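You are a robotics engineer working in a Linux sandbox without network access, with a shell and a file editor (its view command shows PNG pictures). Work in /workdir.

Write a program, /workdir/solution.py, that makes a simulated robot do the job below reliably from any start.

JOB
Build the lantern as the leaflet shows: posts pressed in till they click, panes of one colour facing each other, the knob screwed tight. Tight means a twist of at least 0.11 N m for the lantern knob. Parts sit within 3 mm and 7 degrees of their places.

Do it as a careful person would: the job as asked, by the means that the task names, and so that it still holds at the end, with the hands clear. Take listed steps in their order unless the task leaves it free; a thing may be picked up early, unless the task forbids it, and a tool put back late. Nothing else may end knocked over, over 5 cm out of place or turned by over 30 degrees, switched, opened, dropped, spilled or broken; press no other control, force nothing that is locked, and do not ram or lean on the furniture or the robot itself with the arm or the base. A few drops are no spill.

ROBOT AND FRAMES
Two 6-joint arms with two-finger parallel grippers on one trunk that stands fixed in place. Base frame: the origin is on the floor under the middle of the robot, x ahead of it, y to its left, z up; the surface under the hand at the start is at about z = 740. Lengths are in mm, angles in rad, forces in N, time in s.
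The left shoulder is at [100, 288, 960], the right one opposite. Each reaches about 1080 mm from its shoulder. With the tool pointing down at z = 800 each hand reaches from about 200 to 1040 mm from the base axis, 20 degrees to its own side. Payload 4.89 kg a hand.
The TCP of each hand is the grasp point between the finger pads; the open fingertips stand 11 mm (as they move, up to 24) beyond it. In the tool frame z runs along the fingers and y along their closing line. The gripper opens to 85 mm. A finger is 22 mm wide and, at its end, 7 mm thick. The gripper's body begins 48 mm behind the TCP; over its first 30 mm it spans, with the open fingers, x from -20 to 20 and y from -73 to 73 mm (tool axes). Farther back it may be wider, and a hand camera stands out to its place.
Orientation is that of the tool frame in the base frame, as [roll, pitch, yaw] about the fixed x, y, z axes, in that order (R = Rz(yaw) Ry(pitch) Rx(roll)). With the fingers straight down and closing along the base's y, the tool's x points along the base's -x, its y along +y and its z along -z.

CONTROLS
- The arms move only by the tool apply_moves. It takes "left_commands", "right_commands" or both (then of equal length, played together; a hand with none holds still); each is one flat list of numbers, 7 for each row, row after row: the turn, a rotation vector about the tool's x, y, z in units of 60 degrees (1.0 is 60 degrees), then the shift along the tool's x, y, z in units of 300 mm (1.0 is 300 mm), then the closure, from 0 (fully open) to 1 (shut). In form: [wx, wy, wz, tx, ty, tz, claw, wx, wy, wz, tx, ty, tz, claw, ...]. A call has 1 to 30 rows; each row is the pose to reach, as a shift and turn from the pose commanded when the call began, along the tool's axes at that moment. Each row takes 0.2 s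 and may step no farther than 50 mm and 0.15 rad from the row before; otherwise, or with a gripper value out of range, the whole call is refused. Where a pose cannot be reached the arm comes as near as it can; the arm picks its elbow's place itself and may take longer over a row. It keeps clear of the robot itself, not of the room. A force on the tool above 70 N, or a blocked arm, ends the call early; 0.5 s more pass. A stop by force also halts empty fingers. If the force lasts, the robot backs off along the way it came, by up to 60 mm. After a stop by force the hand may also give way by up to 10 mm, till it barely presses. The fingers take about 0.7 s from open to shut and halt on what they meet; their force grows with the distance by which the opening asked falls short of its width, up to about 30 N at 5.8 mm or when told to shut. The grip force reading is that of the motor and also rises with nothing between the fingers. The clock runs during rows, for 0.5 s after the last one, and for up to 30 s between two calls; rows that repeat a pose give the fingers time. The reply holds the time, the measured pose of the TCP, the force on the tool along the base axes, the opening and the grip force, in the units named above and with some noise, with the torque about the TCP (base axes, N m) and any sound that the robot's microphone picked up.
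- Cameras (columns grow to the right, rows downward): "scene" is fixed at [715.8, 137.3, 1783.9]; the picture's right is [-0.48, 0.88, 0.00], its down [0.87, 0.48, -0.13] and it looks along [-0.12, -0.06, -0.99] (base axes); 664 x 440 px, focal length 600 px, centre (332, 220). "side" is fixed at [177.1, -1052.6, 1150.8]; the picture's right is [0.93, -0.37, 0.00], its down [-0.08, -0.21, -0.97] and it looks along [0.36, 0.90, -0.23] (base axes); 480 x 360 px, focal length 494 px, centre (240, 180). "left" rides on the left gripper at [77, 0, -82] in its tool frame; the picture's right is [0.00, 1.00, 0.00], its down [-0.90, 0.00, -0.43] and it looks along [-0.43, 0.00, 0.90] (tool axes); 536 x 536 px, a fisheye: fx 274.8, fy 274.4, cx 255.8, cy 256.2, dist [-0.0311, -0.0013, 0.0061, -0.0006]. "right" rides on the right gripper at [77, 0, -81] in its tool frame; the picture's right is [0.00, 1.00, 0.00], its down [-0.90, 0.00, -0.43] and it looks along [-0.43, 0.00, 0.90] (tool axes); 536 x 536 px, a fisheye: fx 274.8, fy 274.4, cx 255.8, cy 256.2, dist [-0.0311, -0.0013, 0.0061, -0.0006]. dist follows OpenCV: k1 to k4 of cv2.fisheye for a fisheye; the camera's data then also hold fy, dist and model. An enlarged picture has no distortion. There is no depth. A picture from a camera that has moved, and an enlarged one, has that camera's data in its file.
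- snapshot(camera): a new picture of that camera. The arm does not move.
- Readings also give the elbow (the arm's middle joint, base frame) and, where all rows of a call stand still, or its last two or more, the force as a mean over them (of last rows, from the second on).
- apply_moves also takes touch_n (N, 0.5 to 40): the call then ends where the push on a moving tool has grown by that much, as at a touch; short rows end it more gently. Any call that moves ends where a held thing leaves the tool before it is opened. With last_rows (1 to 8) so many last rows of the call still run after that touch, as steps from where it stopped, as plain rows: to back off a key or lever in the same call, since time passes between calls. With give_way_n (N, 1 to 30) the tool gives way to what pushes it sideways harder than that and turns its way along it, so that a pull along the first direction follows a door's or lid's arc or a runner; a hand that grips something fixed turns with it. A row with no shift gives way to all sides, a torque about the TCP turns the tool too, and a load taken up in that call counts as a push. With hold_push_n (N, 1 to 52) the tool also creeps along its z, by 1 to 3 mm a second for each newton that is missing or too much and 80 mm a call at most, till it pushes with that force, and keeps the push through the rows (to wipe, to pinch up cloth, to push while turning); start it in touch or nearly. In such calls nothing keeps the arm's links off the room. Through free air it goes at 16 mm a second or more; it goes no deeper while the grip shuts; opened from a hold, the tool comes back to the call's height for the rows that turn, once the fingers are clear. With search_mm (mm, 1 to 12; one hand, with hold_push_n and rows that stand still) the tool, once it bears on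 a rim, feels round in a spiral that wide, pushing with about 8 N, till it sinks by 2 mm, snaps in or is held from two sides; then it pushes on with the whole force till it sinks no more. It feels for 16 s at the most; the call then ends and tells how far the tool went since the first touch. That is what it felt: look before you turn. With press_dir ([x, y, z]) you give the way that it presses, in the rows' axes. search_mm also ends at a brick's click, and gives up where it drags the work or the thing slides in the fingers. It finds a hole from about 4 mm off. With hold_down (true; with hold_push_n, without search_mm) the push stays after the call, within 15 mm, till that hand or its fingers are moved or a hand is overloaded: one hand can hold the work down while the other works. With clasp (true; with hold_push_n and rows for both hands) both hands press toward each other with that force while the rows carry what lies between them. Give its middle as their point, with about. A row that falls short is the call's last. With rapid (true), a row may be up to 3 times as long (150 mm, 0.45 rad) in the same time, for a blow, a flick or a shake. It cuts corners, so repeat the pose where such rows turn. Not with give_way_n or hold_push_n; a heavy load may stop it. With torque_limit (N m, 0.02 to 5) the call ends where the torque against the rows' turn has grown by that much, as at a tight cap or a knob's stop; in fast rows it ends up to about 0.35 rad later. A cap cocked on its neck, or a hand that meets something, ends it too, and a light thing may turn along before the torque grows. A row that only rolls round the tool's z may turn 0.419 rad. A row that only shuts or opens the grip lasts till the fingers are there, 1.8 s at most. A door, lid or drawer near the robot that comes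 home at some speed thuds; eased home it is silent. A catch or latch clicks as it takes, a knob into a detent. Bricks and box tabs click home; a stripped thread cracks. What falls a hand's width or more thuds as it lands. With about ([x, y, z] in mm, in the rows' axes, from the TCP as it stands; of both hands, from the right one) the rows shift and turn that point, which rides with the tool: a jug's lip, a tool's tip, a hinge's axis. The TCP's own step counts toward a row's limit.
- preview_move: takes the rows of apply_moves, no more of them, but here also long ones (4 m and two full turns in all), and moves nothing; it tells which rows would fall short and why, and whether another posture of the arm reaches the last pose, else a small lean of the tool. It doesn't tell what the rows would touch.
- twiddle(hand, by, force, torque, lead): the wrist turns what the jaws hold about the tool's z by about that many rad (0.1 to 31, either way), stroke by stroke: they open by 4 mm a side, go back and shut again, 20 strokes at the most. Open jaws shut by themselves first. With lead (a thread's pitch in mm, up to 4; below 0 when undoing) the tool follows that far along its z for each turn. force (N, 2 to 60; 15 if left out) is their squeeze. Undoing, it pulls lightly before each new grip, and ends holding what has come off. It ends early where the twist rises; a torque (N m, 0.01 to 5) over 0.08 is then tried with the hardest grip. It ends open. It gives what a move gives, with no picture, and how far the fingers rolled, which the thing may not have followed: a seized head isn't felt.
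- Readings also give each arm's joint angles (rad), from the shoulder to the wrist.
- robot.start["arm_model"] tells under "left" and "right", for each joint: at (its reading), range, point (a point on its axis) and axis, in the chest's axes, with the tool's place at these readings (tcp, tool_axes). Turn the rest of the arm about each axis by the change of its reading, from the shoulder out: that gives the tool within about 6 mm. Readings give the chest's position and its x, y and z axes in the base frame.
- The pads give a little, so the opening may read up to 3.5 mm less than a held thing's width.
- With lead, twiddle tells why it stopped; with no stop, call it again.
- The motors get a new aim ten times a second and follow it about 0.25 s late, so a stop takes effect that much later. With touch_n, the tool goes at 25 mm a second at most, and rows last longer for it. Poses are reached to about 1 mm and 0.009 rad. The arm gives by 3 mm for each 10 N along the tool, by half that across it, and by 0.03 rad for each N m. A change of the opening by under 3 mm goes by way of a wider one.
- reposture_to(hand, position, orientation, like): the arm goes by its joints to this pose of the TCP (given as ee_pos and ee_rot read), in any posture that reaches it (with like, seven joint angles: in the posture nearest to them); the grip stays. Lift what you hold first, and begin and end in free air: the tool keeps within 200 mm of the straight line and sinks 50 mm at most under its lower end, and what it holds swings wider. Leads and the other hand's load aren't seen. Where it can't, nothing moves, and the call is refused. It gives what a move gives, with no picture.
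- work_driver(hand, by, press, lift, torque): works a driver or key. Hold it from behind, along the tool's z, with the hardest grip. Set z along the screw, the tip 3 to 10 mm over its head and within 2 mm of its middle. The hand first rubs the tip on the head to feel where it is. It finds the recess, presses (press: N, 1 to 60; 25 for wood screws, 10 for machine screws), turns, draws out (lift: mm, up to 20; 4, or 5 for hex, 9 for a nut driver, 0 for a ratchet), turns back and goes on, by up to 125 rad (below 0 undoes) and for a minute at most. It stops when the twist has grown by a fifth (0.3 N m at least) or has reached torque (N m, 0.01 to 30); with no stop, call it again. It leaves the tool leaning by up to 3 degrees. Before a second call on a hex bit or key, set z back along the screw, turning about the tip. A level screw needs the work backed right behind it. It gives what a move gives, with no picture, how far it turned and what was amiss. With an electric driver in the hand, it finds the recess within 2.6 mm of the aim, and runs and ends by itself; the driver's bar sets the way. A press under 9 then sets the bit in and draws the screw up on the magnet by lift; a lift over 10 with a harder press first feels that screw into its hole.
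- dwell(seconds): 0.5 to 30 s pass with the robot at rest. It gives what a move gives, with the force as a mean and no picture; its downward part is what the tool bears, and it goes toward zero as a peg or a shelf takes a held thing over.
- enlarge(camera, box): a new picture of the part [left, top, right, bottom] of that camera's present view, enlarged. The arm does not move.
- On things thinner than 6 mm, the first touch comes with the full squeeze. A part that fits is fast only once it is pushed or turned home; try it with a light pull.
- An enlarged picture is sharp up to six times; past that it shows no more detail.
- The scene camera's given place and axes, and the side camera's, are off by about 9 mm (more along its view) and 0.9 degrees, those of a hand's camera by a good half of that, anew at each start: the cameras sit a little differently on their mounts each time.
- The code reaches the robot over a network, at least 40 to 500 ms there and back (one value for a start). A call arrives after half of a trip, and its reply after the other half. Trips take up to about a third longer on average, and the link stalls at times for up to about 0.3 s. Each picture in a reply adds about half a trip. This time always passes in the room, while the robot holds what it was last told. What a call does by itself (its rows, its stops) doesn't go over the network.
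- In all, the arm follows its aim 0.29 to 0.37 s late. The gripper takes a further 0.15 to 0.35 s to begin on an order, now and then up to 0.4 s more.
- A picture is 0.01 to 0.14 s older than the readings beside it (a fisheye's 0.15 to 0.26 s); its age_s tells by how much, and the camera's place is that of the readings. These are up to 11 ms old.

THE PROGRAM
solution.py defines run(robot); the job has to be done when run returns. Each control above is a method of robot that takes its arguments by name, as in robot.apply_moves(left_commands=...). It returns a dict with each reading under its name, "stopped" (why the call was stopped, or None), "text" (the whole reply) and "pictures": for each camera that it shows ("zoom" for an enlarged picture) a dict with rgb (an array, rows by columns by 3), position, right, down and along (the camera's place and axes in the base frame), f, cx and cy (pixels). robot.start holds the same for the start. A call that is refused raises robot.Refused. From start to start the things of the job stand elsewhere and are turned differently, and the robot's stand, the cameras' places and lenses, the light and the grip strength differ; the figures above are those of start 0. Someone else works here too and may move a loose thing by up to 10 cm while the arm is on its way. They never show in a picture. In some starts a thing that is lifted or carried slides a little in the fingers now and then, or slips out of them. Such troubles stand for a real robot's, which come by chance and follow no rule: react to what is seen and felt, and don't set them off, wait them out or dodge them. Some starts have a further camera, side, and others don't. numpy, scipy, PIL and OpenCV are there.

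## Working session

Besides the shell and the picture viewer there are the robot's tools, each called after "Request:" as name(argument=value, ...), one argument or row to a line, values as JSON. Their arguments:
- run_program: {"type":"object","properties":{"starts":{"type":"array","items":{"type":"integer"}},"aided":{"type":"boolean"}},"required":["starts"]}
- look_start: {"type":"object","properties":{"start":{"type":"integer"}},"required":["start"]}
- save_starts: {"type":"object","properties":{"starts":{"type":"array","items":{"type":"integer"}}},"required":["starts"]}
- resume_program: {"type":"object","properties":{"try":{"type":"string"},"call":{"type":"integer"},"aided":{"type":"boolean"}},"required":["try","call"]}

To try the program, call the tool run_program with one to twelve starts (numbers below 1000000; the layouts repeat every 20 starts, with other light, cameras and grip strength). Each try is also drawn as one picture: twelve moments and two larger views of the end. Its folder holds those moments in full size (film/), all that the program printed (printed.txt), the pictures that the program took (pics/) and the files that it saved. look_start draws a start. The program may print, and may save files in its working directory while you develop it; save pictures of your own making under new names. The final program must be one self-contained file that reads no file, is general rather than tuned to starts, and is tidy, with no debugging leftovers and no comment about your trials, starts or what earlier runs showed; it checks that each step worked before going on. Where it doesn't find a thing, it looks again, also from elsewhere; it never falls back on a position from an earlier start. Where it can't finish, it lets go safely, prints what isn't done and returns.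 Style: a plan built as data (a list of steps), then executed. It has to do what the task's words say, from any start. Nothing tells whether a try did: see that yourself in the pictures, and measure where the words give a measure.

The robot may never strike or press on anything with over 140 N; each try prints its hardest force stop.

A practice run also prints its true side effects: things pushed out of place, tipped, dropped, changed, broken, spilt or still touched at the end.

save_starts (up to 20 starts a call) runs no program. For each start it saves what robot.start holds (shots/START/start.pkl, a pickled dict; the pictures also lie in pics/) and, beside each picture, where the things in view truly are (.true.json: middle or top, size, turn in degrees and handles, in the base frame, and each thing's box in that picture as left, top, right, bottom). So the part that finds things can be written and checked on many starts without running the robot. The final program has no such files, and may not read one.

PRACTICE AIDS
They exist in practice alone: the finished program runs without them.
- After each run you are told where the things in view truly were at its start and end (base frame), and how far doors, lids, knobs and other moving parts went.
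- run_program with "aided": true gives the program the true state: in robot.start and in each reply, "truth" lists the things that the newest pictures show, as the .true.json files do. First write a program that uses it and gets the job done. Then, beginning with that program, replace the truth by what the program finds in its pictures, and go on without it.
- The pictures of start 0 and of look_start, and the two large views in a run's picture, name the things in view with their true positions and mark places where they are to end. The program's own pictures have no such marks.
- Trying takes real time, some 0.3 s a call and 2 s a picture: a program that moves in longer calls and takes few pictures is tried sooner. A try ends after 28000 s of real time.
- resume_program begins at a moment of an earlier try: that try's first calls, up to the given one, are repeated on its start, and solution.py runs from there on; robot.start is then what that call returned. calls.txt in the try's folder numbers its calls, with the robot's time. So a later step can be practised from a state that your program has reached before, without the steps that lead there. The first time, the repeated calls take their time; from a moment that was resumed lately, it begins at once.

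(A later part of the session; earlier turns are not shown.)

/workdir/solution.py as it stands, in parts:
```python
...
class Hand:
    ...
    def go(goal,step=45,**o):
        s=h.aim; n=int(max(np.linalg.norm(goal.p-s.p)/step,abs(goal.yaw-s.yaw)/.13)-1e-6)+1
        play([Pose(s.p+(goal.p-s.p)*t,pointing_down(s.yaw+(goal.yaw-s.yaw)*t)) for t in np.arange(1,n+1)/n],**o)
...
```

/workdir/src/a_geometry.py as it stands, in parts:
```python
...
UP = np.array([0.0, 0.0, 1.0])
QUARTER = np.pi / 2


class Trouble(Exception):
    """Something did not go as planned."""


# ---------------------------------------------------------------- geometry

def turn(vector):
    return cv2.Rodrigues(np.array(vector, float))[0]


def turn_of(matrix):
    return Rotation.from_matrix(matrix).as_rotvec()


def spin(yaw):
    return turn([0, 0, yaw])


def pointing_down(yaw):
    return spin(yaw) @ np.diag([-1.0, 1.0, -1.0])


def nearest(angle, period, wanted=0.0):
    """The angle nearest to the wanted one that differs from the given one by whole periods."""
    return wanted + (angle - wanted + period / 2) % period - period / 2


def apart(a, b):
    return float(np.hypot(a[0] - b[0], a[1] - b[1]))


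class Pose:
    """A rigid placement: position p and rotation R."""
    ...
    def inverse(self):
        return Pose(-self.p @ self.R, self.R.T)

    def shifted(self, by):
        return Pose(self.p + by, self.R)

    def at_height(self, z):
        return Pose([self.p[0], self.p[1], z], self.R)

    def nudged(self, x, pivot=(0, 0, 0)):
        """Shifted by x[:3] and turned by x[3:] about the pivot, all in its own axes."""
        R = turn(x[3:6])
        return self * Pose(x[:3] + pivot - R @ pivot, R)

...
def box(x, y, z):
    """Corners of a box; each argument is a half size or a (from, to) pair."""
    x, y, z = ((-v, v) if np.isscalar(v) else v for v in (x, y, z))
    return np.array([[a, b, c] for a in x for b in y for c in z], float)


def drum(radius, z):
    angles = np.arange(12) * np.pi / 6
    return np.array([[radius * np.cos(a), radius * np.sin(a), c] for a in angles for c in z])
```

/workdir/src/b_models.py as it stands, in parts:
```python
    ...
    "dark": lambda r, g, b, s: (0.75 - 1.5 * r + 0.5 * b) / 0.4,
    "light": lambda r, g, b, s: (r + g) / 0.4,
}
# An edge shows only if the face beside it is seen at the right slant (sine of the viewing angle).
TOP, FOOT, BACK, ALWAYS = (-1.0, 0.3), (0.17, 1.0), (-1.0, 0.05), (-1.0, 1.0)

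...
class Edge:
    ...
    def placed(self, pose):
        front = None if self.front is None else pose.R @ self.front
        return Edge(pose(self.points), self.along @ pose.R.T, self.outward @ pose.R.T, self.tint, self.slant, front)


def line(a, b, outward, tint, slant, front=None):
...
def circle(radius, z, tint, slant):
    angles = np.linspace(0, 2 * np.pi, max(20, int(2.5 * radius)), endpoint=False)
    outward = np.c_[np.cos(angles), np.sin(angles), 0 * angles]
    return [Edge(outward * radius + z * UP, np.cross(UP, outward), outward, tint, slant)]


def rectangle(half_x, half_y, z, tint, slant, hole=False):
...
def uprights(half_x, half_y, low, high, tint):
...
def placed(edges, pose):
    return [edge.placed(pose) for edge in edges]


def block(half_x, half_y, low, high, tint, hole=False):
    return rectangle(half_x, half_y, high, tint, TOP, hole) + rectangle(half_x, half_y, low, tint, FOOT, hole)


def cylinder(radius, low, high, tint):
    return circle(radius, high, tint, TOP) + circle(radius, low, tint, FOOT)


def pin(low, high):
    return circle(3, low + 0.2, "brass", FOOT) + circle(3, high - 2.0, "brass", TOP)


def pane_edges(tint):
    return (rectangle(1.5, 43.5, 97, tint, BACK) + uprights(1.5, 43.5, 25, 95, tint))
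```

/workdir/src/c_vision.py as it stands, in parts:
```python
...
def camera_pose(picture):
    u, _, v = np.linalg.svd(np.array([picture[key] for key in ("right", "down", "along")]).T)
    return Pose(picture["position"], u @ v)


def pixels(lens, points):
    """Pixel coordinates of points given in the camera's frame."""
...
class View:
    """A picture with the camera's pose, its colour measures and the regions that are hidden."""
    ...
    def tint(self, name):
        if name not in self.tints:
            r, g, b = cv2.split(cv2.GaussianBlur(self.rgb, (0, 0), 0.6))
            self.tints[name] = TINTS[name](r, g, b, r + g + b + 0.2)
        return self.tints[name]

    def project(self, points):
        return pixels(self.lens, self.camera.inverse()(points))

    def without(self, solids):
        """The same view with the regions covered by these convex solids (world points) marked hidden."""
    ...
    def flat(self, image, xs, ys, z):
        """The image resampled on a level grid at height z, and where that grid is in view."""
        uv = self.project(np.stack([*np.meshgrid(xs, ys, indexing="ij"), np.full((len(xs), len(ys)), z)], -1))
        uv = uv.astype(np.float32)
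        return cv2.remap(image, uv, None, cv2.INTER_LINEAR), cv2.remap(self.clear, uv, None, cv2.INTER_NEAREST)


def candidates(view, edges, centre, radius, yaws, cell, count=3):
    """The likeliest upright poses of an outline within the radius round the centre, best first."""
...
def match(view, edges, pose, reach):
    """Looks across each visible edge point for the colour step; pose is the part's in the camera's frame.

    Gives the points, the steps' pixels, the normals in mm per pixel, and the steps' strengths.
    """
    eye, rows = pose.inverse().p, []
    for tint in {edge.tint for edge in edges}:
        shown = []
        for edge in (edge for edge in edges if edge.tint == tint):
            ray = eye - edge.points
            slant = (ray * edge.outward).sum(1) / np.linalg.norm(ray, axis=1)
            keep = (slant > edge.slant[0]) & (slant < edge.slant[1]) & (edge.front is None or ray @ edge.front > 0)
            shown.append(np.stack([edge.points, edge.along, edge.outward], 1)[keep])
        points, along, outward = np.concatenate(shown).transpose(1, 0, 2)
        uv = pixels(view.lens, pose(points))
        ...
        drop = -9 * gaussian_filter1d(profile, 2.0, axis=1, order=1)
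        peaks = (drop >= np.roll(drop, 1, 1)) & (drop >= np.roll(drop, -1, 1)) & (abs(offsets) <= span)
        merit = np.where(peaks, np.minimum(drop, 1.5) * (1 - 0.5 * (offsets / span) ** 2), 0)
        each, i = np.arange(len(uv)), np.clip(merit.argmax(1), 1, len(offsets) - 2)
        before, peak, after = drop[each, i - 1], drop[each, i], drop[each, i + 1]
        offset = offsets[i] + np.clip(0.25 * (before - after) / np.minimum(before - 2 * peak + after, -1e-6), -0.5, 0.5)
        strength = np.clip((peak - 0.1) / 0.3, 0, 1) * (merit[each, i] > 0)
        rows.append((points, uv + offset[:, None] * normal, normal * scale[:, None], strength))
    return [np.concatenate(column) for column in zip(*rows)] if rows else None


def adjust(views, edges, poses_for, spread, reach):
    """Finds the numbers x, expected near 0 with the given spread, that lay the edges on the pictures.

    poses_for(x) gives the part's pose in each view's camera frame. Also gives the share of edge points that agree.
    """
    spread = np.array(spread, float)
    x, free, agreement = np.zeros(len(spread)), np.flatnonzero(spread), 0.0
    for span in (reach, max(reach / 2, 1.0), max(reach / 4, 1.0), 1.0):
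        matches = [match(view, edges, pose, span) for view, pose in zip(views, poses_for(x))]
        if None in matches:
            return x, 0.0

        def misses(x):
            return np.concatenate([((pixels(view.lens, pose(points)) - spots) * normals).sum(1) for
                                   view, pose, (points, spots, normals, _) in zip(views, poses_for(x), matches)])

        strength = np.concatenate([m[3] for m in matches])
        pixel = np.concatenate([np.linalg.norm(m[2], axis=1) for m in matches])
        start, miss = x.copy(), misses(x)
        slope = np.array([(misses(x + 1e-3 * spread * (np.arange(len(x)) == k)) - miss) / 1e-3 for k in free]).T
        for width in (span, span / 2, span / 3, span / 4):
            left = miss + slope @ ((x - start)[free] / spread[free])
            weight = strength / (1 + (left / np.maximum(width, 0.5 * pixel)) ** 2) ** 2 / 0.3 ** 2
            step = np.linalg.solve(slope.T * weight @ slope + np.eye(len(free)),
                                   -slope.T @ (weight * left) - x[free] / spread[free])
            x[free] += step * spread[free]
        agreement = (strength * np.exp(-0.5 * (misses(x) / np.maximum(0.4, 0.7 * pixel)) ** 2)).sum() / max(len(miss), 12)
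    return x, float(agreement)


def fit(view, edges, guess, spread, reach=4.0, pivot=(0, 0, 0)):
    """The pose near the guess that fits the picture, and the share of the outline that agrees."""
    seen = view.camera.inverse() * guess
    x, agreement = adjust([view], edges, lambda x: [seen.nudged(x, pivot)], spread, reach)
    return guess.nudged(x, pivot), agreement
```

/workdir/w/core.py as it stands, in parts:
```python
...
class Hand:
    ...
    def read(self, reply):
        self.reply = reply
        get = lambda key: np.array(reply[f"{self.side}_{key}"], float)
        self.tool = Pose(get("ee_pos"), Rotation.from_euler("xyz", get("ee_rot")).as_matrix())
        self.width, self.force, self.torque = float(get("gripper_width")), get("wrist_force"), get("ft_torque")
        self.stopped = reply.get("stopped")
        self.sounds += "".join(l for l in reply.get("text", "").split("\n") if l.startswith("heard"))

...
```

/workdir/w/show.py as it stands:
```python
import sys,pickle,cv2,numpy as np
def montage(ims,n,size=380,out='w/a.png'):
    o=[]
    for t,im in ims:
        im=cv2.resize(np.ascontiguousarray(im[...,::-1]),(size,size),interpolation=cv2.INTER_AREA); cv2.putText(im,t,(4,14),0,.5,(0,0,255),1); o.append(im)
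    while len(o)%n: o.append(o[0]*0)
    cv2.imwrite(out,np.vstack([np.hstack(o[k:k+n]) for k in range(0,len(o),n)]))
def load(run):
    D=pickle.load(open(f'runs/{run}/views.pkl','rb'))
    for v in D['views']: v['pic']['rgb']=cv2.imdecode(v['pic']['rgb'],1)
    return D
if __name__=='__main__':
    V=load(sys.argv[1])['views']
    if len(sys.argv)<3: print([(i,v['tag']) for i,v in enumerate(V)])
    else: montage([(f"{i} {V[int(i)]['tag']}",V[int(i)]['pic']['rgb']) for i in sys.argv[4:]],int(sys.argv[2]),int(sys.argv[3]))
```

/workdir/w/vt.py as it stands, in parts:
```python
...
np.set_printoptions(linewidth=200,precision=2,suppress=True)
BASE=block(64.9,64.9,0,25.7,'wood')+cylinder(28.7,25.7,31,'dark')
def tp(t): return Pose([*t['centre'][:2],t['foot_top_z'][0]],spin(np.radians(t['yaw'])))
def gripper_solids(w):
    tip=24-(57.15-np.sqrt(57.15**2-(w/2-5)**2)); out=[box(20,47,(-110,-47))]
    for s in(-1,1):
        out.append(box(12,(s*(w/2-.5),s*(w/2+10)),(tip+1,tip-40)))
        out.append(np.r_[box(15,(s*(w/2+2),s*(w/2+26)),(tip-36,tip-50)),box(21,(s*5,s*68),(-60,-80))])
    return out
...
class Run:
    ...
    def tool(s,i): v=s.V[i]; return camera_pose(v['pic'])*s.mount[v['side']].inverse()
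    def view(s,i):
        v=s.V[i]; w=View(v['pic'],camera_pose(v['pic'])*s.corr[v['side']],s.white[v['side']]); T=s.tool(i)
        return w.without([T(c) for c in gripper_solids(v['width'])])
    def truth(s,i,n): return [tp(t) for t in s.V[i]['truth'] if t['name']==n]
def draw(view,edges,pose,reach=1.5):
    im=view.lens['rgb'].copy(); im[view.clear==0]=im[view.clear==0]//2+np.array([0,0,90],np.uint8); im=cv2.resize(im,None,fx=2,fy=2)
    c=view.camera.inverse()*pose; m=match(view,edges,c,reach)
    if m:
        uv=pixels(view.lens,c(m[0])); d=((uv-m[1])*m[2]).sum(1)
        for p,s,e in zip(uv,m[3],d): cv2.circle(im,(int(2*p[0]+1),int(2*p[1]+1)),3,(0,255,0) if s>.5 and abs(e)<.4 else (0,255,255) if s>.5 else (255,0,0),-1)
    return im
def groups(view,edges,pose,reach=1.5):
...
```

View /workdir/w/a.png

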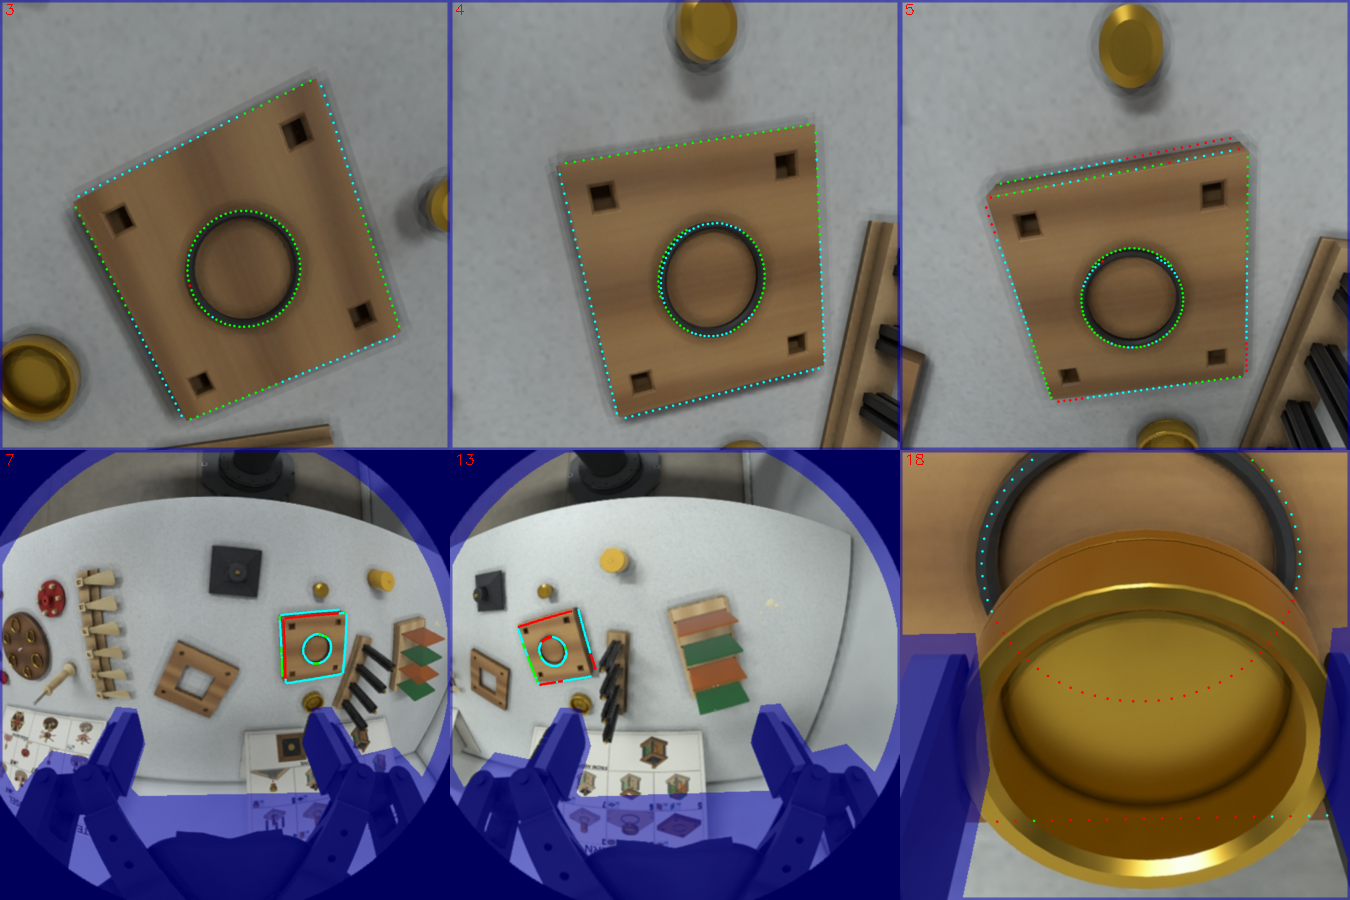

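```bash
cd /workdir; sed -i 's/out=\[box(20,47,(-110,-47))\]/out=[box(20,20,(-70,-47))]/' w/vt.py; cat > w/t1.py <<'E'
exec(open('w/vt.py').read())
R=Run('009_start2')
for name,M in (('all',BASE),('top',rectangle(64.9,64.9,25.7,'wood',(-1,-.02))),('top+ring',rectangle(64.9,64.9,25.7,'wood',(-1,-.02))+circle(28.7,31,'dark',BACK))):
  for side in R.white:
    R.corr[side]=Pose(); I=[i for i,v in enumerate(R.V) if v['tag']=='calib' and v['side']==side]
    views=[R.view(i) for i in I]; b=R.truth(I[0],'lantern base')[0]; C=Pose()
    for it,r in enumerate((16,3,2)):
        x,q=adjust(views,M,lambda x:[(v.camera*C).nudged(x[:6]).inverse()*b.nudged(x[6:]) for v in views],[6,6,8,.015,.015,.015,15,15,5,0,0,.05],r)
        C=C.nudged(x[:6]); b=b.nudged(x[6:]); print(name,side,C.p,np.degrees(turn_of(C.R)),b.p,round(np.degrees(b.yaw),2),round(q,2))
    R.corr[side]=C
    if name!='top':
        for i in I: print('    ',groups(R.view(i),BASE,b), (R.tool(i).p-R.V[i]['p']))
E
python3 w/t1.py
```

```text
009_start2 right white [151.   155.35 155.31] corr [-5.06 -1.72  7.68] [ 0.24 -0.22 -0.16] base [669.19  35.43 737.68] -81.28 q 0.73 true [668.  35. 740.]
009_start2 left white [179.95 186.35 183.2 ] corr [-2.98  0.58 11.44] [0.69 0.17 0.89] base [668.39  35.04 740.47] -81.73 q 0.78 true [668.  35. 740.]
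all right [-5.06 -1.72  7.68] [ 0.24 -0.22 -0.16] [669.2   35.43 737.68] -81.27 0.73
all right [-5.16 -2.3   7.53] [ 0.14 -0.22 -0.11] [669.16  35.43 737.68] -81.33 0.73
all right [-5.18 -2.43  7.5 ] [ 0.12 -0.22 -0.09] [669.16  35.43 737.69] -81.34 0.73
     0:31/31(-0.09) 1:31/31(+0.88) 2:31/31(-0.00) 3:31/31(-0.80) 8:64/71(+0.18) [ 0.07 -0.22 -0.03]
     0:31/31(+0.12) 1:31/31(+0.04) 2:31/31(-0.24) 3:31/31(+0.13) 8:69/71(+0.32) [ 0.62 -0.66 -0.02]
     0:31/31(+0.07) 1:31/31(+0.07) 2:31/31(-0.01) 3:31/31(-0.04) 8:69/71(+0.56) 9:16/16(+0.00) [-0.   -0.47 -0.37]
     0:31/31(-0.22) 1:31/31(-0.10) 2:31/31(+0.00) 3:31/31(-0.53) 7:31/31(-0.87) 8:58/60(+0.17) 9:21/21(-0.04) [-0.79 -0.07 -0.47]
     0:31/31(-0.06) 1:31/31(-0.11) 2:31/31(-0.03) 3:31/31(+0.20) 8:63/71(+0.42) [-0.08  0.84 -0.04]
all left [-2.98  0.58 11.44] [0.69 0.18 0.87] [668.39  35.04 740.46] -81.71 0.78
all left [-3.02  0.58 11.42] [0.69 0.15 0.97] [668.39  35.04 740.49] -81.81 0.78
all left [-3.02  0.59 11.41] [0.69 0.15 0.99] [668.39  35.04 740.49] -81.83 0.78
     0:31/31(+0.01) 1:31/31(+0.18) 2:31/31(-0.09) 3:31/31(+0.01) 8:61/71(+0.39) [0.13 0.36 0.22]
     0:31/31(-0.09) 1:31/31(+0.04) 2:31/31(-0.11) 3:31/31(+0.08) 8:61/71(+0.30) [-0.17  0.26  0.14]
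     0:31/31(+0.12) 1:31/31(+0.01) 2:31/31(-0.01) 3:31/31(-0.03) 8:62/71(+0.44) 9:14/14(-0.01) [0.13 0.38 0.01]
     0:31/31(-0.10) 1:31/31(-0.57) 2:31/31(-0.16) 3:31/31(-0.13) 7:31/31(-0.33) 8:53/60(+0.01) 9:21/21(+0.33) [ 0.24 -0.01  0.06]
     0:31/31(-0.05) 1:31/31(+0.12) 2:31/31(+0.07) 3:31/31(+0.06) 8:62/71(+0.37) [ 0.35 -0.53  0.28]
top right [-5.12 -0.08  7.86] [ 0.51 -0.23 -0.14] [669.31  35.41 737.7 ] -81.28 0.86
top right [-5.2  -0.67  7.75] [ 0.41 -0.21 -0.15] [669.28  35.41 737.67] -81.27 0.86
top right [-5.25 -1.05  7.67] [ 0.34 -0.2  -0.14] [669.26  35.41 737.66] -81.29 0.86
top left [-2.95  0.68 11.61] [0.72 0.14 0.98] [668.41  35.05 740.28] -81.82 0.94
top left [-3.    0.76 11.6 ] [0.73 0.11 1.09] [668.41  35.05 740.31] -81.93 0.94
top left [-3.    0.76 11.6 ] [0.73 0.1  1.11] [668.41  35.05 740.31] -81.95 0.94
top+ring right [-5.35 -1.04  7.58] [ 0.35 -0.23  0.04] [669.18  35.44 737.89] -81.47 0.78
top+ring right [-5.48 -1.96  7.39] [ 0.19 -0.22  0.08] [669.14  35.43 737.87] -81.5 0.78
top+ring right [-5.42 -1.71  7.53] [ 0.23 -0.24  0.13] [669.12  35.43 737.89] -81.58 0.78
     0:31/31(-0.12) 1:31/31(+0.84) 2:31/31(+0.01) 3:31/31(-0.81) 8:64/71(+0.18) [ 0.07 -0.22 -0.03]
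     0:31/31(+0.11) 1:31/31(+0.07) 2:31/31(-0.28) 3:31/31(+0.08) 8:69/71(+0.28) [ 0.62 -0.66 -0.02]
     0:31/31(+0.18) 1:31/31(+0.06) 2:31/31(-0.04) 3:31/31(-0.12) 8:64/71(+0.64) 9:16/16(+0.02) [-0.   -0.47 -0.37]
     0:31/31(-0.23) 1:31/31(-0.09) 2:31/31(-0.01) 3:31/31(+0.17) 7:31/31(-0.93) 8:59/60(+0.19) 9:21/21(-0.16) [-0.79 -0.07 -0.47]
     0:31/31(-0.07) 1:31/31(-0.07) 2:31/31(-0.06) 3:31/31(+0.15) 8:63/71(+0.42) [-0.08  0.84 -0.04]
top+ring left [-3.15  1.18 11.71] [0.81 0.13 1.1 ] [668.38  35.05 740.4 ] -81.94 0.82
top+ring left [-3.21  1.28 11.7 ] [0.82 0.09 1.27] [668.38  35.05 740.44] -82.11 0.82
top+ring left [-3.21  1.29 11.7 ] [0.83 0.08 1.3 ] [668.38  35.05 740.44] -82.14 0.82
     0:31/31(+0.01) 1:31/31(+0.12) 2:31/31(-0.08) 3:31/31(+0.03) 8:61/71(+0.40) [0.13 0.36 0.22]
     0:31/31(-0.10) 1:31/31(+0.06) 2:31/31(-0.14) 3:31/31(+0.04) 8:61/71(+0.32) [-0.17  0.26  0.14]
     0:31/31(+0.18) 1:31/31(+0.01) 2:31/31(-0.00) 3:31/31(-0.13) 8:62/71(+0.48) 9:15/15(-0.04) [0.13 0.38 0.01]
     0:31/31(-0.07) 1:31/31(-0.49) 2:31/31(-0.19) 3:31/31(-0.34) 7:31/31(-0.49) 8:54/61(+0.04) 9:21/21(+0.14) [ 0.24 -0.01  0.06]
     0:31/31(-0.04) 1:31/31(+0.15) 2:31/31(+0.01) 3:31/31(+0.05) 8:62/71(+0.36) [ 0.35 -0.53  0.28]
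```

```bash
cd /workdir; python3 - <<'E'
s=open('w/vt.py').read()
s=s.replace("BASE=block(64.9,64.9,0,25.7,'wood')+cylinder(28.7,25.7,31,'dark')","""BASE=rectangle(64.9,64.9,25.7,'wood',(-1,.12))+cylinder(29,25.7,31,'dark')
M=dict(dish=cylinder(25,0,16,'brass'),candle=cylinder(20,0,48.5,'brass'),knob=cylinder(13.4,12,24,'brass'),
 post=uprights(8,8,12,106,'dark')+rectangle(8,8,10,'dark',FOOT)+pin(110,119),orange=pane_edges('orange'),green=pane_edges('green'),
 frame=block(65,65,0,13,'wood')+block(30.5,30.5,0,13,'wood',True),hood=block(42,42,8,11,'dark')+pin(46,58))
N=dict(dish='candle dish',candle='beeswax candle',knob='lantern knob',post='lantern post',orange='orange pane',green='green pane',frame='lantern frame',hood='lantern hood')""")
s=s.replace("15,15,5,0,0,.05]","15,15,.1,0,0,.05]")
open('w/vt.py','w').write(s)
E
cat > w/t2.py <<'E'
exec(open('w/vt.py').read())
R=Run('009_start2'); ims=[]
for i,v in enumerate(R.V):
    k,*w=v['tag'].split()
    if w not in (['look'],['at']): continue
    T=min((t for t in R.truth(i,N[k]) if t.p[2]<750),key=lambda t:t.p[0]); yaw=R.tool(i).yaw
    T=Pose([*T.p[:2],740+{'post':7,'orange':5,'green':5}.get(k,0)],spin(yaw)); V=R.view(i); t=time.time()
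    rnd=k in('dish','candle','knob')
    c=candidates(V,M[k],T.p+[7,-9,0],25,yaw+(np.zeros(1) if rnd else np.arange(-3,4)*.04),1.,1)[0] if w==['look'] else T
    p,q=fit(V,M[k],c,[3,3,0,0,0,0 if rnd else .05],3)
    print(i,v['tag'],'cand',(c.p-T.p)[:2],'fit',p.p[:2],(p.p-T.p)[:2],round(np.degrees(p.yaw-yaw),1),'q %.2f'%q,groups(V,M[k],p),'%.1fs'%(time.time()-t))
    if i in(15,22,28,29,56,57,63,84,92,93,99,100): ims.append((v['tag'],draw(V,M[k],p)))
montage(ims,4,360)
E
python3 w/t2.py
```

```text
009_start2 right white [151.   155.35 155.31] corr [-4.23  4.54  6.65] [ 1.16 -0.57  0.51] base [669.29  35.41 739.87] -81.96 q 0.73 true [668.  35. 740.]
009_start2 left white [179.95 186.35 183.2 ] corr [-2.73  0.75 11.91] [0.75 0.14 0.85] base [668.41  35.04 740.03] -81.69 q 0.85 true [668.  35. 740.]
14 dish look cand [ 0. -1.] fit [804.37  65.48] [ 0.37 -0.52] 0.0 q 0.85 0:62/62(-0.14) 1:11/11(-0.32) 0.0s
15 dish at cand [0. 0.] fit [804.36  65.18] [ 0.36 -0.82] 0.0 q 0.65 0:48/48(-0.45) 1:18/18(-0.35) 0.0s
21 candle look cand [ 0. -1.] fit [515.76 169.23] [ 0.76 -0.77] 0.0 q 0.85 0:50/50(-0.13) 1:9/9(-0.34) 0.0s
22 candle at cand [0. 0.] fit [516.32 169.1 ] [ 1.32 -0.9 ] 0.0 q 0.74 0:36/36(-0.24) 1:15/15(-0.09) 0.0s
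28 post look cand [1. 0.] fit [664.32 162.82] [ 0.32 -0.18] -2.3 q 0.74 1:23/23(-0.03) 3:15/23(-0.16) 10:4/4(-0.10) 12:6/6(-0.11) 13:17/17(-0.10) 0.0s
29 post at cand [0. 0.] fit [664.55 162.58] [ 0.55 -0.42] -1.3 q 0.83 1:23/23(-0.04) 3:22/23(-0.05) 10:4/4(-0.22) 12:9/9(+0.03) 13:13/13(-0.25) 0.0s
35 post look cand [ 1. -1.] fit [710.2  158.04] [ 0.2  -0.96] -0.9 q 0.74 1:23/23(-0.04) 3:13/23(-0.12) 10:4/4(-0.07) 12:7/7(-0.07) 13:17/17(+0.06) 0.0s
36 post at cand [0. 0.] fit [710.57 157.82] [ 0.57 -1.18] -0.9 q 0.85 1:23/23(-0.03) 3:22/23(-0.00) 10:4/4(-0.04) 12:9/9(-0.02) 13:13/13(+0.05) 0.0s
42 post look cand [ 0. -1.] fit [756.02 153.04] [ 0.02 -0.96] -2.2 q 0.76 1:23/23(-0.04) 3:14/23(-0.11) 10:4/4(-0.11) 12:7/7(-0.04) 13:16/16(-0.14) 0.0s
43 post at cand [0. 0.] fit [756.28 152.84] [ 0.28 -1.16] -1.2 q 0.84 1:23/23(-0.03) 3:23/23(-0.02) 10:4/4(-0.20) 12:9/9(-0.01) 13:13/13(+0.01) 0.0s
49 post look cand [0. 0.] fit [802.42 148.46] [ 0.42 -0.54] -2.3 q 0.78 1:23/23(-0.02) 3:17/23(-0.04) 10:4/4(-0.22) 12:7/7(-0.08) 13:16/16(-0.13) 0.0s
50 post at cand [0. 0.] fit [802.29 148.36] [ 0.29 -0.64] -1.9 q 0.86 1:23/23(-0.04) 3:23/23(-0.03) 10:4/4(-0.25) 12:9/9(+0.05) 13:13/13(-0.07) 0.0s
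56 orange look cand [ 29. -10.] fit [642.11 304.72] [32.11 -4.28] -0.0 q 0.37 0:14/18(-0.01) 3:0/4 5:3/17(-0.03) 0.0s
57 orange at cand [0. 0.] fit [610. 309.] [0. 0.] 0.0 q 0.00 0:1/4(-1.46) 5:0/12 7:0/12 0.0s
63 green look cand [30.  0.] fit [682.67 319.68] [28.67 -2.32] -1.3 q 0.06 0:1/19(-0.71) 3:0/4 5:2/17(-0.51) 7:0/1 0.0s
64 green at cand [0. 0.] fit [655.74 321.25] [ 1.74 -0.75] 0.4 q 0.09 0:1/4(-0.11) 5:1/12(-0.19) 7:0/12 0.0s
70 orange look cand [ 29. -12.] fit [725.03 321.7 ] [ 26.03 -13.3 ] 9.4 q 0.10 0:5/20(-0.12) 3:0/4 5:0/17 7:7/14(-0.04) 0.0s
71 orange at cand [0. 0.] fit [699.23 334.99] [ 0.23 -0.01] 0.1 q 0.03 0:0/4 5:1/12(+0.17) 7:0/12 0.0s
77 green look cand [22. 14.] fit [764.44 362.8 ] [21.44 14.8 ] 6.0 q 0.12 0:0/19 3:4/4(-0.10) 5:2/17(-0.16) 7:0/2 0.0s
78 green at cand [0. 0.] fit [744.13 347.73] [ 1.13 -0.27] 0.4 q 0.03 0:0/5 5:1/12(-0.01) 7:0/13 0.0s
84 frame look cand [ 4. -2.] fit [ 755.4  -196.95] [ 3.4  -1.95] -1.4 q 0.63 0:20/20(-0.88) 1:31/31(-0.24) 2:31/31(+0.01) 3:31/31(-0.10) 10:14/14(+0.03) 11:14/14(-0.31) 12:14/14(-0.64) 13:14/14(-0.82) 0.0s
85 frame at cand [0. 0.] fit [ 754.06 -196.28] [ 2.06 -1.28] -1.1 q 0.48 0:15/15(-0.02) 1:22/22(-0.32) 2:0/31 3:31/31(-0.02) 10:0/14 11:13/14(-0.48) 12:0/3 13:10/11(-1.00) 0.0s
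92 hood look cand [ 1. -1.] fit [ 537.24 -122.99] [ 0.24 -0.99] -0.3 q 0.86 0:20/20(-0.04) 1:20/20(-0.03) 2:20/20(-0.02) 3:20/20(-0.03) 8:7/7(-0.61) 9:17/17(+0.47) 0.0s
93 hood at cand [0. 0.] fit [ 536.98 -123.19] [-0.02 -1.19] -0.4 q 0.59 0:8/17(+0.03) 1:10/10(-0.10) 2:20/20(+0.04) 3:10/10(-0.20) 6:20/20(-0.73) 8:8/8(-1.34) 9:13/13(+0.21) 0.0s
99 knob look cand [ 1. -1.] fit [557.57  32.38] [ 0.57 -0.62] -0.0 q 0.90 0:33/33(+0.08) 1:8/8(-0.36) 0.0s
100 knob at cand [0. 0.] fit [557.56  32.26] [ 0.56 -0.74] 0.0 q 0.78 0:25/25(+0.11) 1:8/11(-0.19) 0.0s
```

View /workdir/w/a.png

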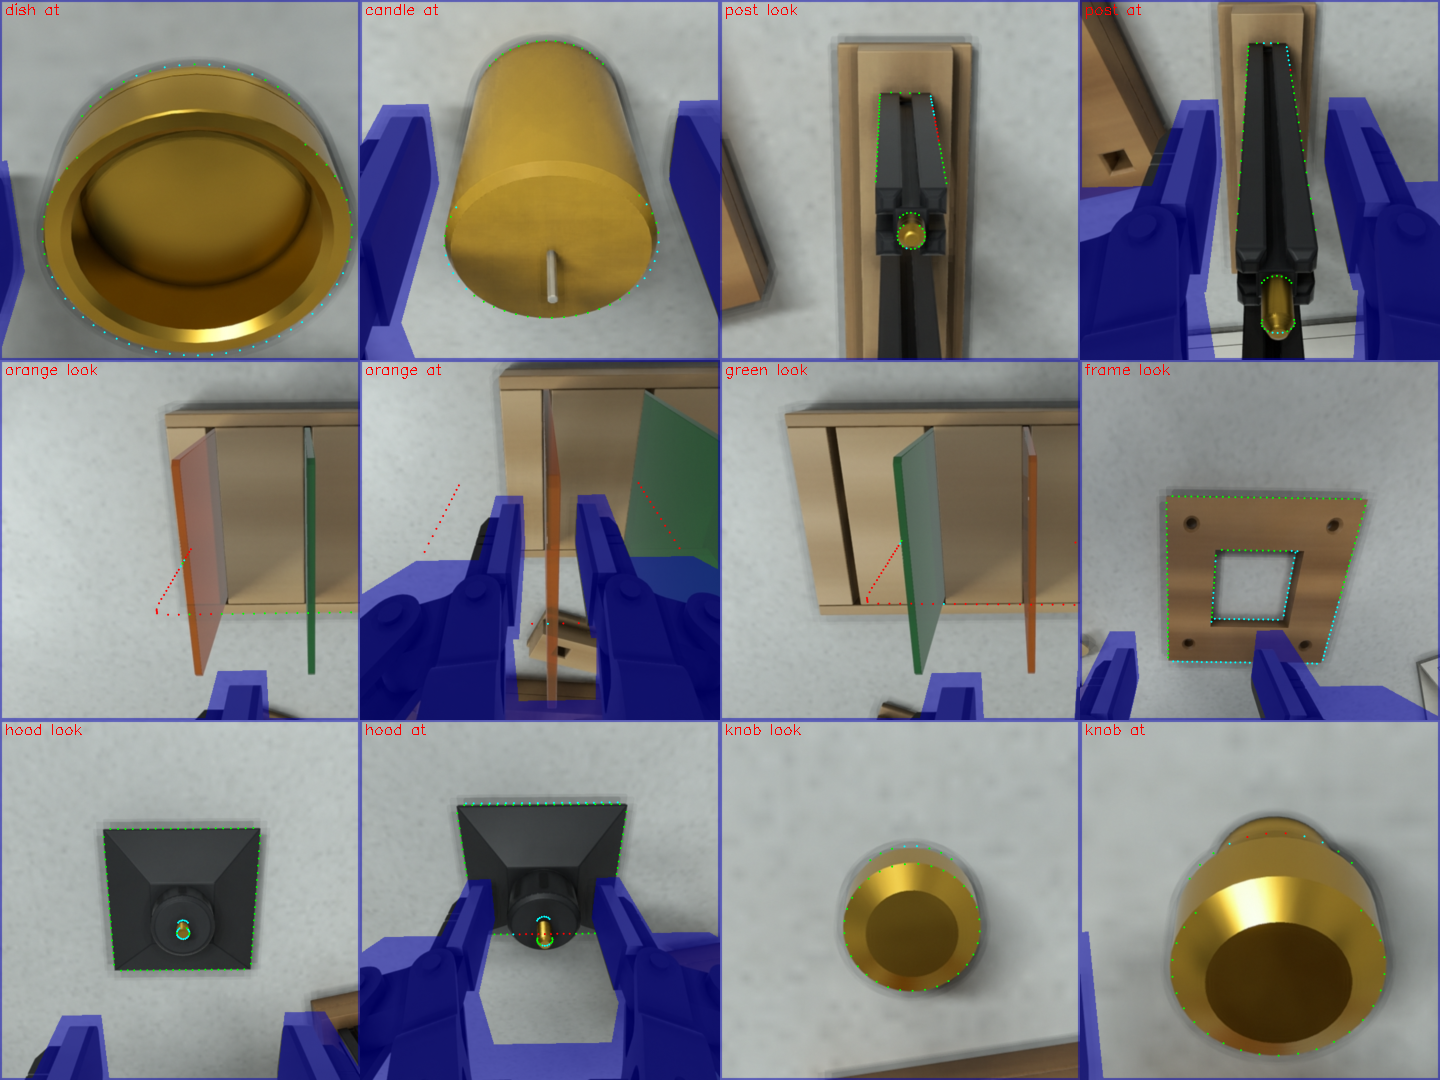

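```bash
cd /workdir; python3 - <<'E'
exec(open('w/vt.py').read())
R=Run('009_start2'); o=[]
for i in (58,60,67,74,81,61,68,82):
    V=R.view(i); T=R.tool(i); im=cv2.resize(V.lens['rgb'],None,fx=2,fy=2,interpolation=cv2.INTER_CUBIC); dz=29 if i in(60,61) else 0
    for q in ([43.5,0,78+dz],[43.5,0,-20+dz],[-43.5,0,-20+dz]):
        u,v=2*V.project(T([q]))[0]; cv2.line(im,(int(u+25),int(v)),(int(u+45),int(v)),(255,0,255),1)
    o.append(im[:,536-85:536+85])
cv2.imwrite('w/a.png',np.hstack(o)[...,::-1])
E
```

```text
009_start2 right white [151.   155.35 155.31] corr [-4.23  4.54  6.65] [ 1.16 -0.57  0.51] base [669.29  35.41 739.87] -81.96 q 0.73 true [668.  35. 740.]
009_start2 left white [179.95 186.35 183.2 ] corr [-2.73  0.75 11.91] [0.75 0.14 0.85] base [668.41  35.04 740.03] -81.69 q 0.85 true [668.  35. 740.]
```

View /workdir/w/a.png

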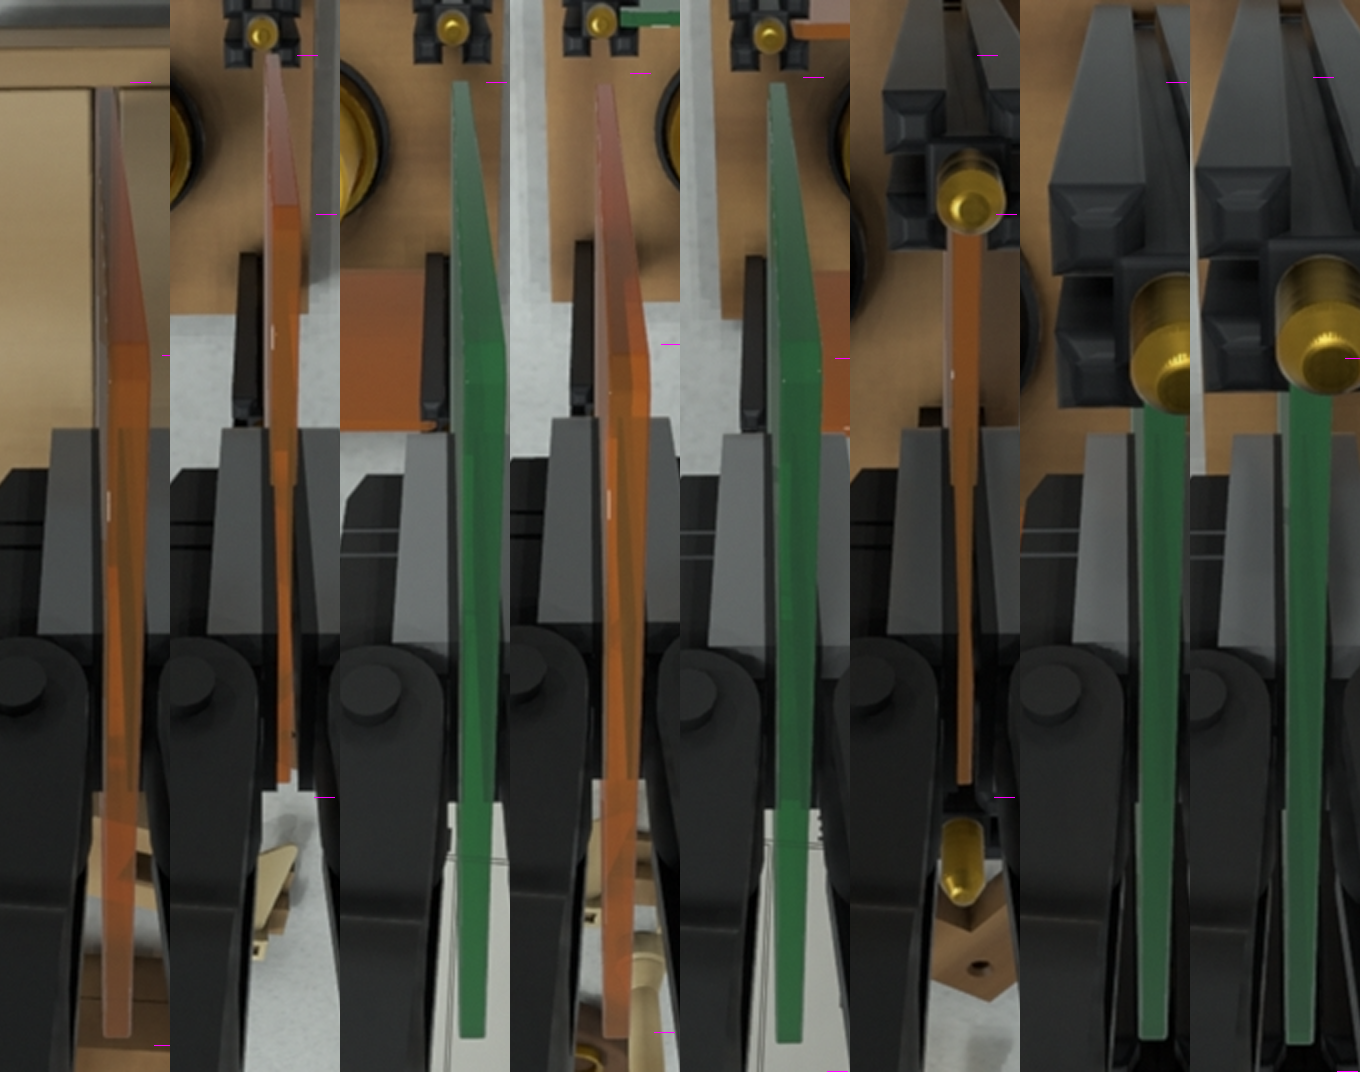

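```bash
cd /workdir; python3 - <<'E'
s=open('src/b_models.py').read()
s=s[:s.index('def pane_edges')]
s=s.replace('''    "light": lambda r, g, b, s: (r + g) / 0.4,
''','''    "light": lambda r, g, b, s: (r + g) / 0.4,
    "glossy": lambda r, g, b, s: (b - g) / s / 0.08,
''')
s=s.replace('TOP, FOOT, BACK, ALWAYS = (-1.0, 0.3), (0.17, 1.0), (-1.0, 0.05), (-1.0, 1.0)','TOP, FOOT, BACK = (-1.0, 0.12), (0.25, 1.0), (-1.0, 0.05)\nSTEEP, SHALLOW = (-0.707, 0.12), (-1.0, -0.707)')
s+='''def pane_outline(tint):
    edges = uprights(43.5, 1.5, 25, 95, tint)
    for side in (-1, 1):
        edges += line([-40, 1.5 * side, 98], [40, 1.5 * side, 98], [0, side, 0], tint, (-1.0, 0.3))
    return edges + pane_ends(tint)


def pane_ends(tint):
    edges = []
    for side in (-1, 1):
        for x, z, shade, slant in ((43.5, 96, tint, STEEP), (41.5, 98, tint, SHALLOW),
                                   (43.5, 2, tint, (0.1, 1.0)), (43.5, 2, "glossy", (0.1, 1.0))):
            edges += line([side * x, -0.7, z], [side * x, 0.7, z], [side, 0, 0], shade, slant)
    return edges


# ---------------------------------------------------------------- the parts

@dataclass(eq=False)
class Part:
    """A part in its own frame: the origin is the middle of its underside, z is up, the fingers close along y."""
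    name: str
    edges: list
    solid: np.ndarray
    period: float            # the least turn that maps it onto itself, 0 if it is round
    grip: float = 0.0        # height of the grasp point
    width: float = 0.0       # between the shut fingers
    opening: float = 0.0     # of the fingers on the way in and out
    entry: float = 0.0       # how deep it goes into its seat
    push: float = 6.0        # force with which it is seated
    bar: float = 0.0         # sideways offset of the grasp point
    swivel: float = 0.004    # how far it may turn between the fingers
    rack: "Part" = None      # where it stands at the start, if not on the table
    foot: float = 0.0        # height of its underside in that rack
    held_edges: list = None  # what the camera sees of it in the fingers, if not its outline
    clicks: bool = False

    @property
    def height(self):
        return self.solid[:, 2].max()


SLOTS = (-69, -23, 23, 69)
BASE = Part("base", rectangle(64.9, 64.9, 25.7, "wood", TOP) + cylinder(29, 25.7, 31, "dark"),
            box(65, 65, (0, 26)), QUARTER)
POST_RACK = Part("post holder", block(90, 22, 0, 7, "wood"), box(90, 22, (0, 17)), np.pi)
PANE_RACK = Part("pane holder", block(90, 52, 0, 25, "wood"), box(90, 52, (0, 25)), np.pi)
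DISH = Part("dish", cylinder(24.8, 0.3, 16, "brass"), drum(25, (0, 16)), 0,
            grip=24.5, width=50, opening=66, entry=5, push=5)
CANDLE = Part("candle", circle(20, 48.5, "brass", STEEP) + circle(18.5, 50, "brass", SHALLOW)
              + circle(20, 0.5, "brass", FOOT), drum(20, (0, 59)), 0,
              grip=38, width=40, opening=58, entry=12, push=5)
CANDLE.held_edges = CANDLE.edges + circle(20, 0.5, "light", FOOT)
POST = Part("post", uprights(8, 8, 12, 106, "dark") + rectangle(8, 8, 10, "dark", FOOT) + pin(110, 119),
            box(8, 8, (0, 119)), QUARTER,
            grip=88, width=16, opening=34, entry=10, push=15, rack=POST_RACK, foot=7, clicks=True)
ORANGE, GREEN = (Part(f"{tint} pane", pane_outline(tint), box(43.5, 1.5, (0, 98)), np.pi,
                      grip=78, width=3, opening=20, entry=100, push=8, rack=PANE_RACK, foot=5,
                      held_edges=pane_ends(tint)) for tint in ("orange", "green"))
FRAME = Part("frame", block(65, 65, 0, 13, "wood") + block(30.5, 30.5, 0, 13, "wood", hole=True),
             box(65, 65, (0, 13)), QUARTER,
             grip=24.5, width=34.3, opening=52, entry=9, push=8, bar=47.75)
HOOD = Part("hood", block(42, 42, 8, 11, "dark") + pin(46, 58), np.r_[box(42, 42, (0, 11)), drum(16, (46, 58))],
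            QUARTER, grip=52, width=32, opening=50, entry=8, push=8, swivel=0.08)
KNOB = Part("knob", circle(13.5, 24, "brass", TOP) + circle(9, 0.5, "brass", (0.5, 1.0))
            + circle(13.5, 12.5, "brass", (0.25, 0.45)), drum(13.5, (0, 28)), 0,
            grip=32.5, width=27, opening=45, entry=2, push=4)
LOOSE_PARTS = (DISH, CANDLE, POST, ORANGE, GREEN, FRAME, HOOD, KNOB)


'''
open('src/b_models.py','w').write(s)
s=open('src/c_vision.py').read()
s=s.replace('def adjust(views, edges, poses_for, spread, reach):','def adjust(sights, poses_for, spread, reach):')
s=s.replace("""    poses_for(x) gives the part's pose in each view's camera frame. Also gives the share of edge points that agree.
""","""    Each sight is a view with edges; poses_for(x) gives the pose of the edges in each view's camera frame.
    Also gives the share of the edge points that agree.
""")
s=s.replace("""        matches = [match(view, edges, pose, span) for view, pose in zip(views, poses_for(x))]
        if None in matches:
            return x, 0.0

        def misses(x):
            return np.concatenate([((pixels(view.lens, pose(points)) - spots) * normals).sum(1) for
                                   view, pose, (points, spots, normals, _) in zip(views, poses_for(x), matches)])

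        strength = np.concatenate([m[3] for m in matches])
""","""        matches = [match(view, edges, pose, span) for (view, edges), pose in zip(sights, poses_for(x))]

        def misses(x):
            return np.concatenate([((pixels(view.lens, pose(points)) - spots) * normals).sum(1) for
                                   (view, _), pose, (points, spots, normals, _) in zip(sights, poses_for(x), matches)])

        strength = np.concatenate([m[3] for m in matches])
""")
s=s.replace("    eye, rows = pose.inverse().p, []\n","    eye, rows = pose.inverse().p, [(np.zeros((0, 3)), np.zeros((0, 2)), np.zeros((0, 2)), np.zeros(0))]\n")
s=s.replace(" for column in zip(*rows)] if rows else None"," for column in zip(*rows)]")
s=s.replace("for tint in {edge.tint for edge in edges}:","for tint in sorted({edge.tint for edge in edges}):")
s=s[:s.index('def fit(')]+'''def fit(sights, guess, spread, reach=4.0, pivot=(0, 0, 0)):
    """The pose near the guess that fits the sights, and the share of the outline that agrees."""
    seen = [view.camera.inverse() * guess for view, _ in sights]
    x, agreement = adjust(sights, lambda x: [pose.nudged(x, pivot) for pose in seen], spread, reach)
    return guess.nudged(x, pivot), agreement


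def search(view, part, guess, radius, cell, any_turn=False, count=3):
    """Upright poses of the part round the guess, each with its agreement, best first."""
    if not part.period:
        turns = np.zeros(1)
    elif any_turn:
        turns = np.arange(-part.period / 2, part.period / 2, 0.07)
    else:
        turns = np.zeros(1) if part is POST else np.arange(-3, 4) * 0.04
    spread = [4, 4, 0, 0, 0, 0.05 if len(turns) > 1 else 0]
    found = [fit([(view, part.edges)], pose, spread, 2 + cell)
             for pose in candidates(view, part.edges, guess.p, radius, guess.yaw + turns, cell, count)]
    return sorted(found, key=lambda result: -result[1])


'''
open('src/c_vision.py','w').write(s)
E
cat > src/d_hand.py <<'E'
# ---------------------------------------------------------------- one arm with its camera

def gripper_solids(width):
    """Convex pieces of the gripper in the tool frame: first those that its camera sees, then the others."""
    tip = np.sqrt(57.15 ** 2 - (width / 2 - 5) ** 2) - 33.15
    seen = [box(20, 20, (-70, -47))]
    for side in (-1, 1):
        inner = side * width / 2
        seen.append(box(12, (inner, inner + side * 10), (tip + 1, tip - 40)))
        seen.append(np.r_[box(15, (inner + side * 4, inner + side * 26), (tip - 38, tip - 50)),
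                          box(20, (side * 8, side * (56 + 0.2 * width)), (-65, -80))])
    return seen, [box((-54, -20), 13, (-82, -120)), box((65, 98), 13, (-79, -115)), drum(39, (-100, -200))]


class Hand:
    def __init__(self, robot, side):
        self.robot, self.side, self.sign = robot, side, 1 if side == "left" else -1
        self.sounds = ""
        self.read(robot.start)
        self.start = self.tool.p
        self.pivot = np.array([60.0, 420.0 * self.sign])
        self.aim, self.doubt, self.opening = self.tool, np.full(3, 0.5), 85.0
        self.lens = robot.start["pictures"][side]
        self.mount = self.tool.inverse() * camera_pose(self.lens)
        self.correction, self.table = Pose(), TABLE
        first = View(self.lens, camera_pose(self.lens), 1.0)
        colours, seen = first.flat(first.rgb, np.arange(330, 760, 8.0), np.arange(-450, 450, 8.0), TABLE)
        colours = colours[seen > 0]
        self.white = np.median(colours[colours.sum(1) > 0.8 * np.median(colours.sum(1))], axis=0)
        self.load, self.hold = None, None

    def read(self, reply):
        def reading(name):
            return np.array(reply[f"{self.side}_{name}"], float)

        self.tool = Pose(reading("ee_pos"), Rotation.from_euler("xyz", reading("ee_rot")).as_matrix())
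        self.width, self.torque = float(reading("gripper_width")), reading("ft_torque")
        self.stopped, self.text = reply.get("stopped"), reply.get("text", "")
        self.sounds += "".join(row for row in self.text.splitlines() if row.startswith("heard"))

    def play(self, poses, **options):
        """Runs one call through the poses and keeps track of the commanded pose, to which rows refer."""
        back, rows = self.aim.inverse(), []
        for pose in poses:
            step = back * pose
            rows += [*turn_of(step.R) / (np.pi / 3), *step.p / 300, 1 - self.opening / 85]
        path = [self.aim, *poses]
        self.read(self.robot.apply_moves(**{f"{self.side}_commands": [float(v) for v in rows]}, **options))
        end = poses[-1]
        if self.stopped or "hold_push_n" in options or np.linalg.norm(self.tool.p - end.p) > 6:
            self.resume(min(path[::-1], key=lambda pose: apart(pose.p, self.tool.p)))
        elif np.linalg.norm(end.p - self.aim.p) > 3:
            gain = self.doubt / (self.doubt + (0.25 if "touch_n" in options else 3.0))
            self.aim = Pose(end.p + gain * (self.tool.p - end.p), end.R @ turn(0.1 * turn_of(end.R.T @ self.tool.R)))
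            self.doubt = (1 - gain) * self.doubt + 0.02
        else:
            self.aim = end

    def resume(self, expected):
        """After a call that ended by itself, takes the commanded pose from the expected and the measured one."""
        if apart(expected.p, self.tool.p) < 3 and np.linalg.norm(turn_of(expected.R.T @ self.tool.R)) < 0.03:
            self.aim, self.doubt = expected.at_height(self.tool.p[2]), self.doubt + [0.1, 0.1, 4.0]
        else:
            self.aim, self.doubt = self.tool, np.full(3, 4.0)

    def follow(self, legs, rest=0, **options):
        """Moves straight through each (pose, mm per row) in turn, then rests for so many rows."""
        poses, here = [], self.aim
        for goal, step in legs:
            swing = goal.yaw - here.yaw
            lean = turn_of((spin(swing) @ here.R).T @ goal.R)
            count = int(max(np.linalg.norm(goal.p - here.p) / step, (abs(swing) + np.linalg.norm(lean)) / 0.13)) + 1
            poses += [Pose(here.p + (goal.p - here.p) * t, spin(swing * t) @ here.R @ turn(lean * t))
                      for t in np.arange(1, count + 1) / count]
            here = goal
        poses += [here] * rest
        while poses:
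            size = len(poses) if len(poses) <= 30 else min(30, len(poses) - rest - 1)
            if np.linalg.norm(poses[0].p - self.aim.p) > 49.5:
                raise Trouble(f"the {self.side} hand fell short of its path")
            self.play(poses[:size], **options)
            poses = [] if self.stopped else poses[size:]
        if self.load and self.width < max(1.2, self.load.width - 5):
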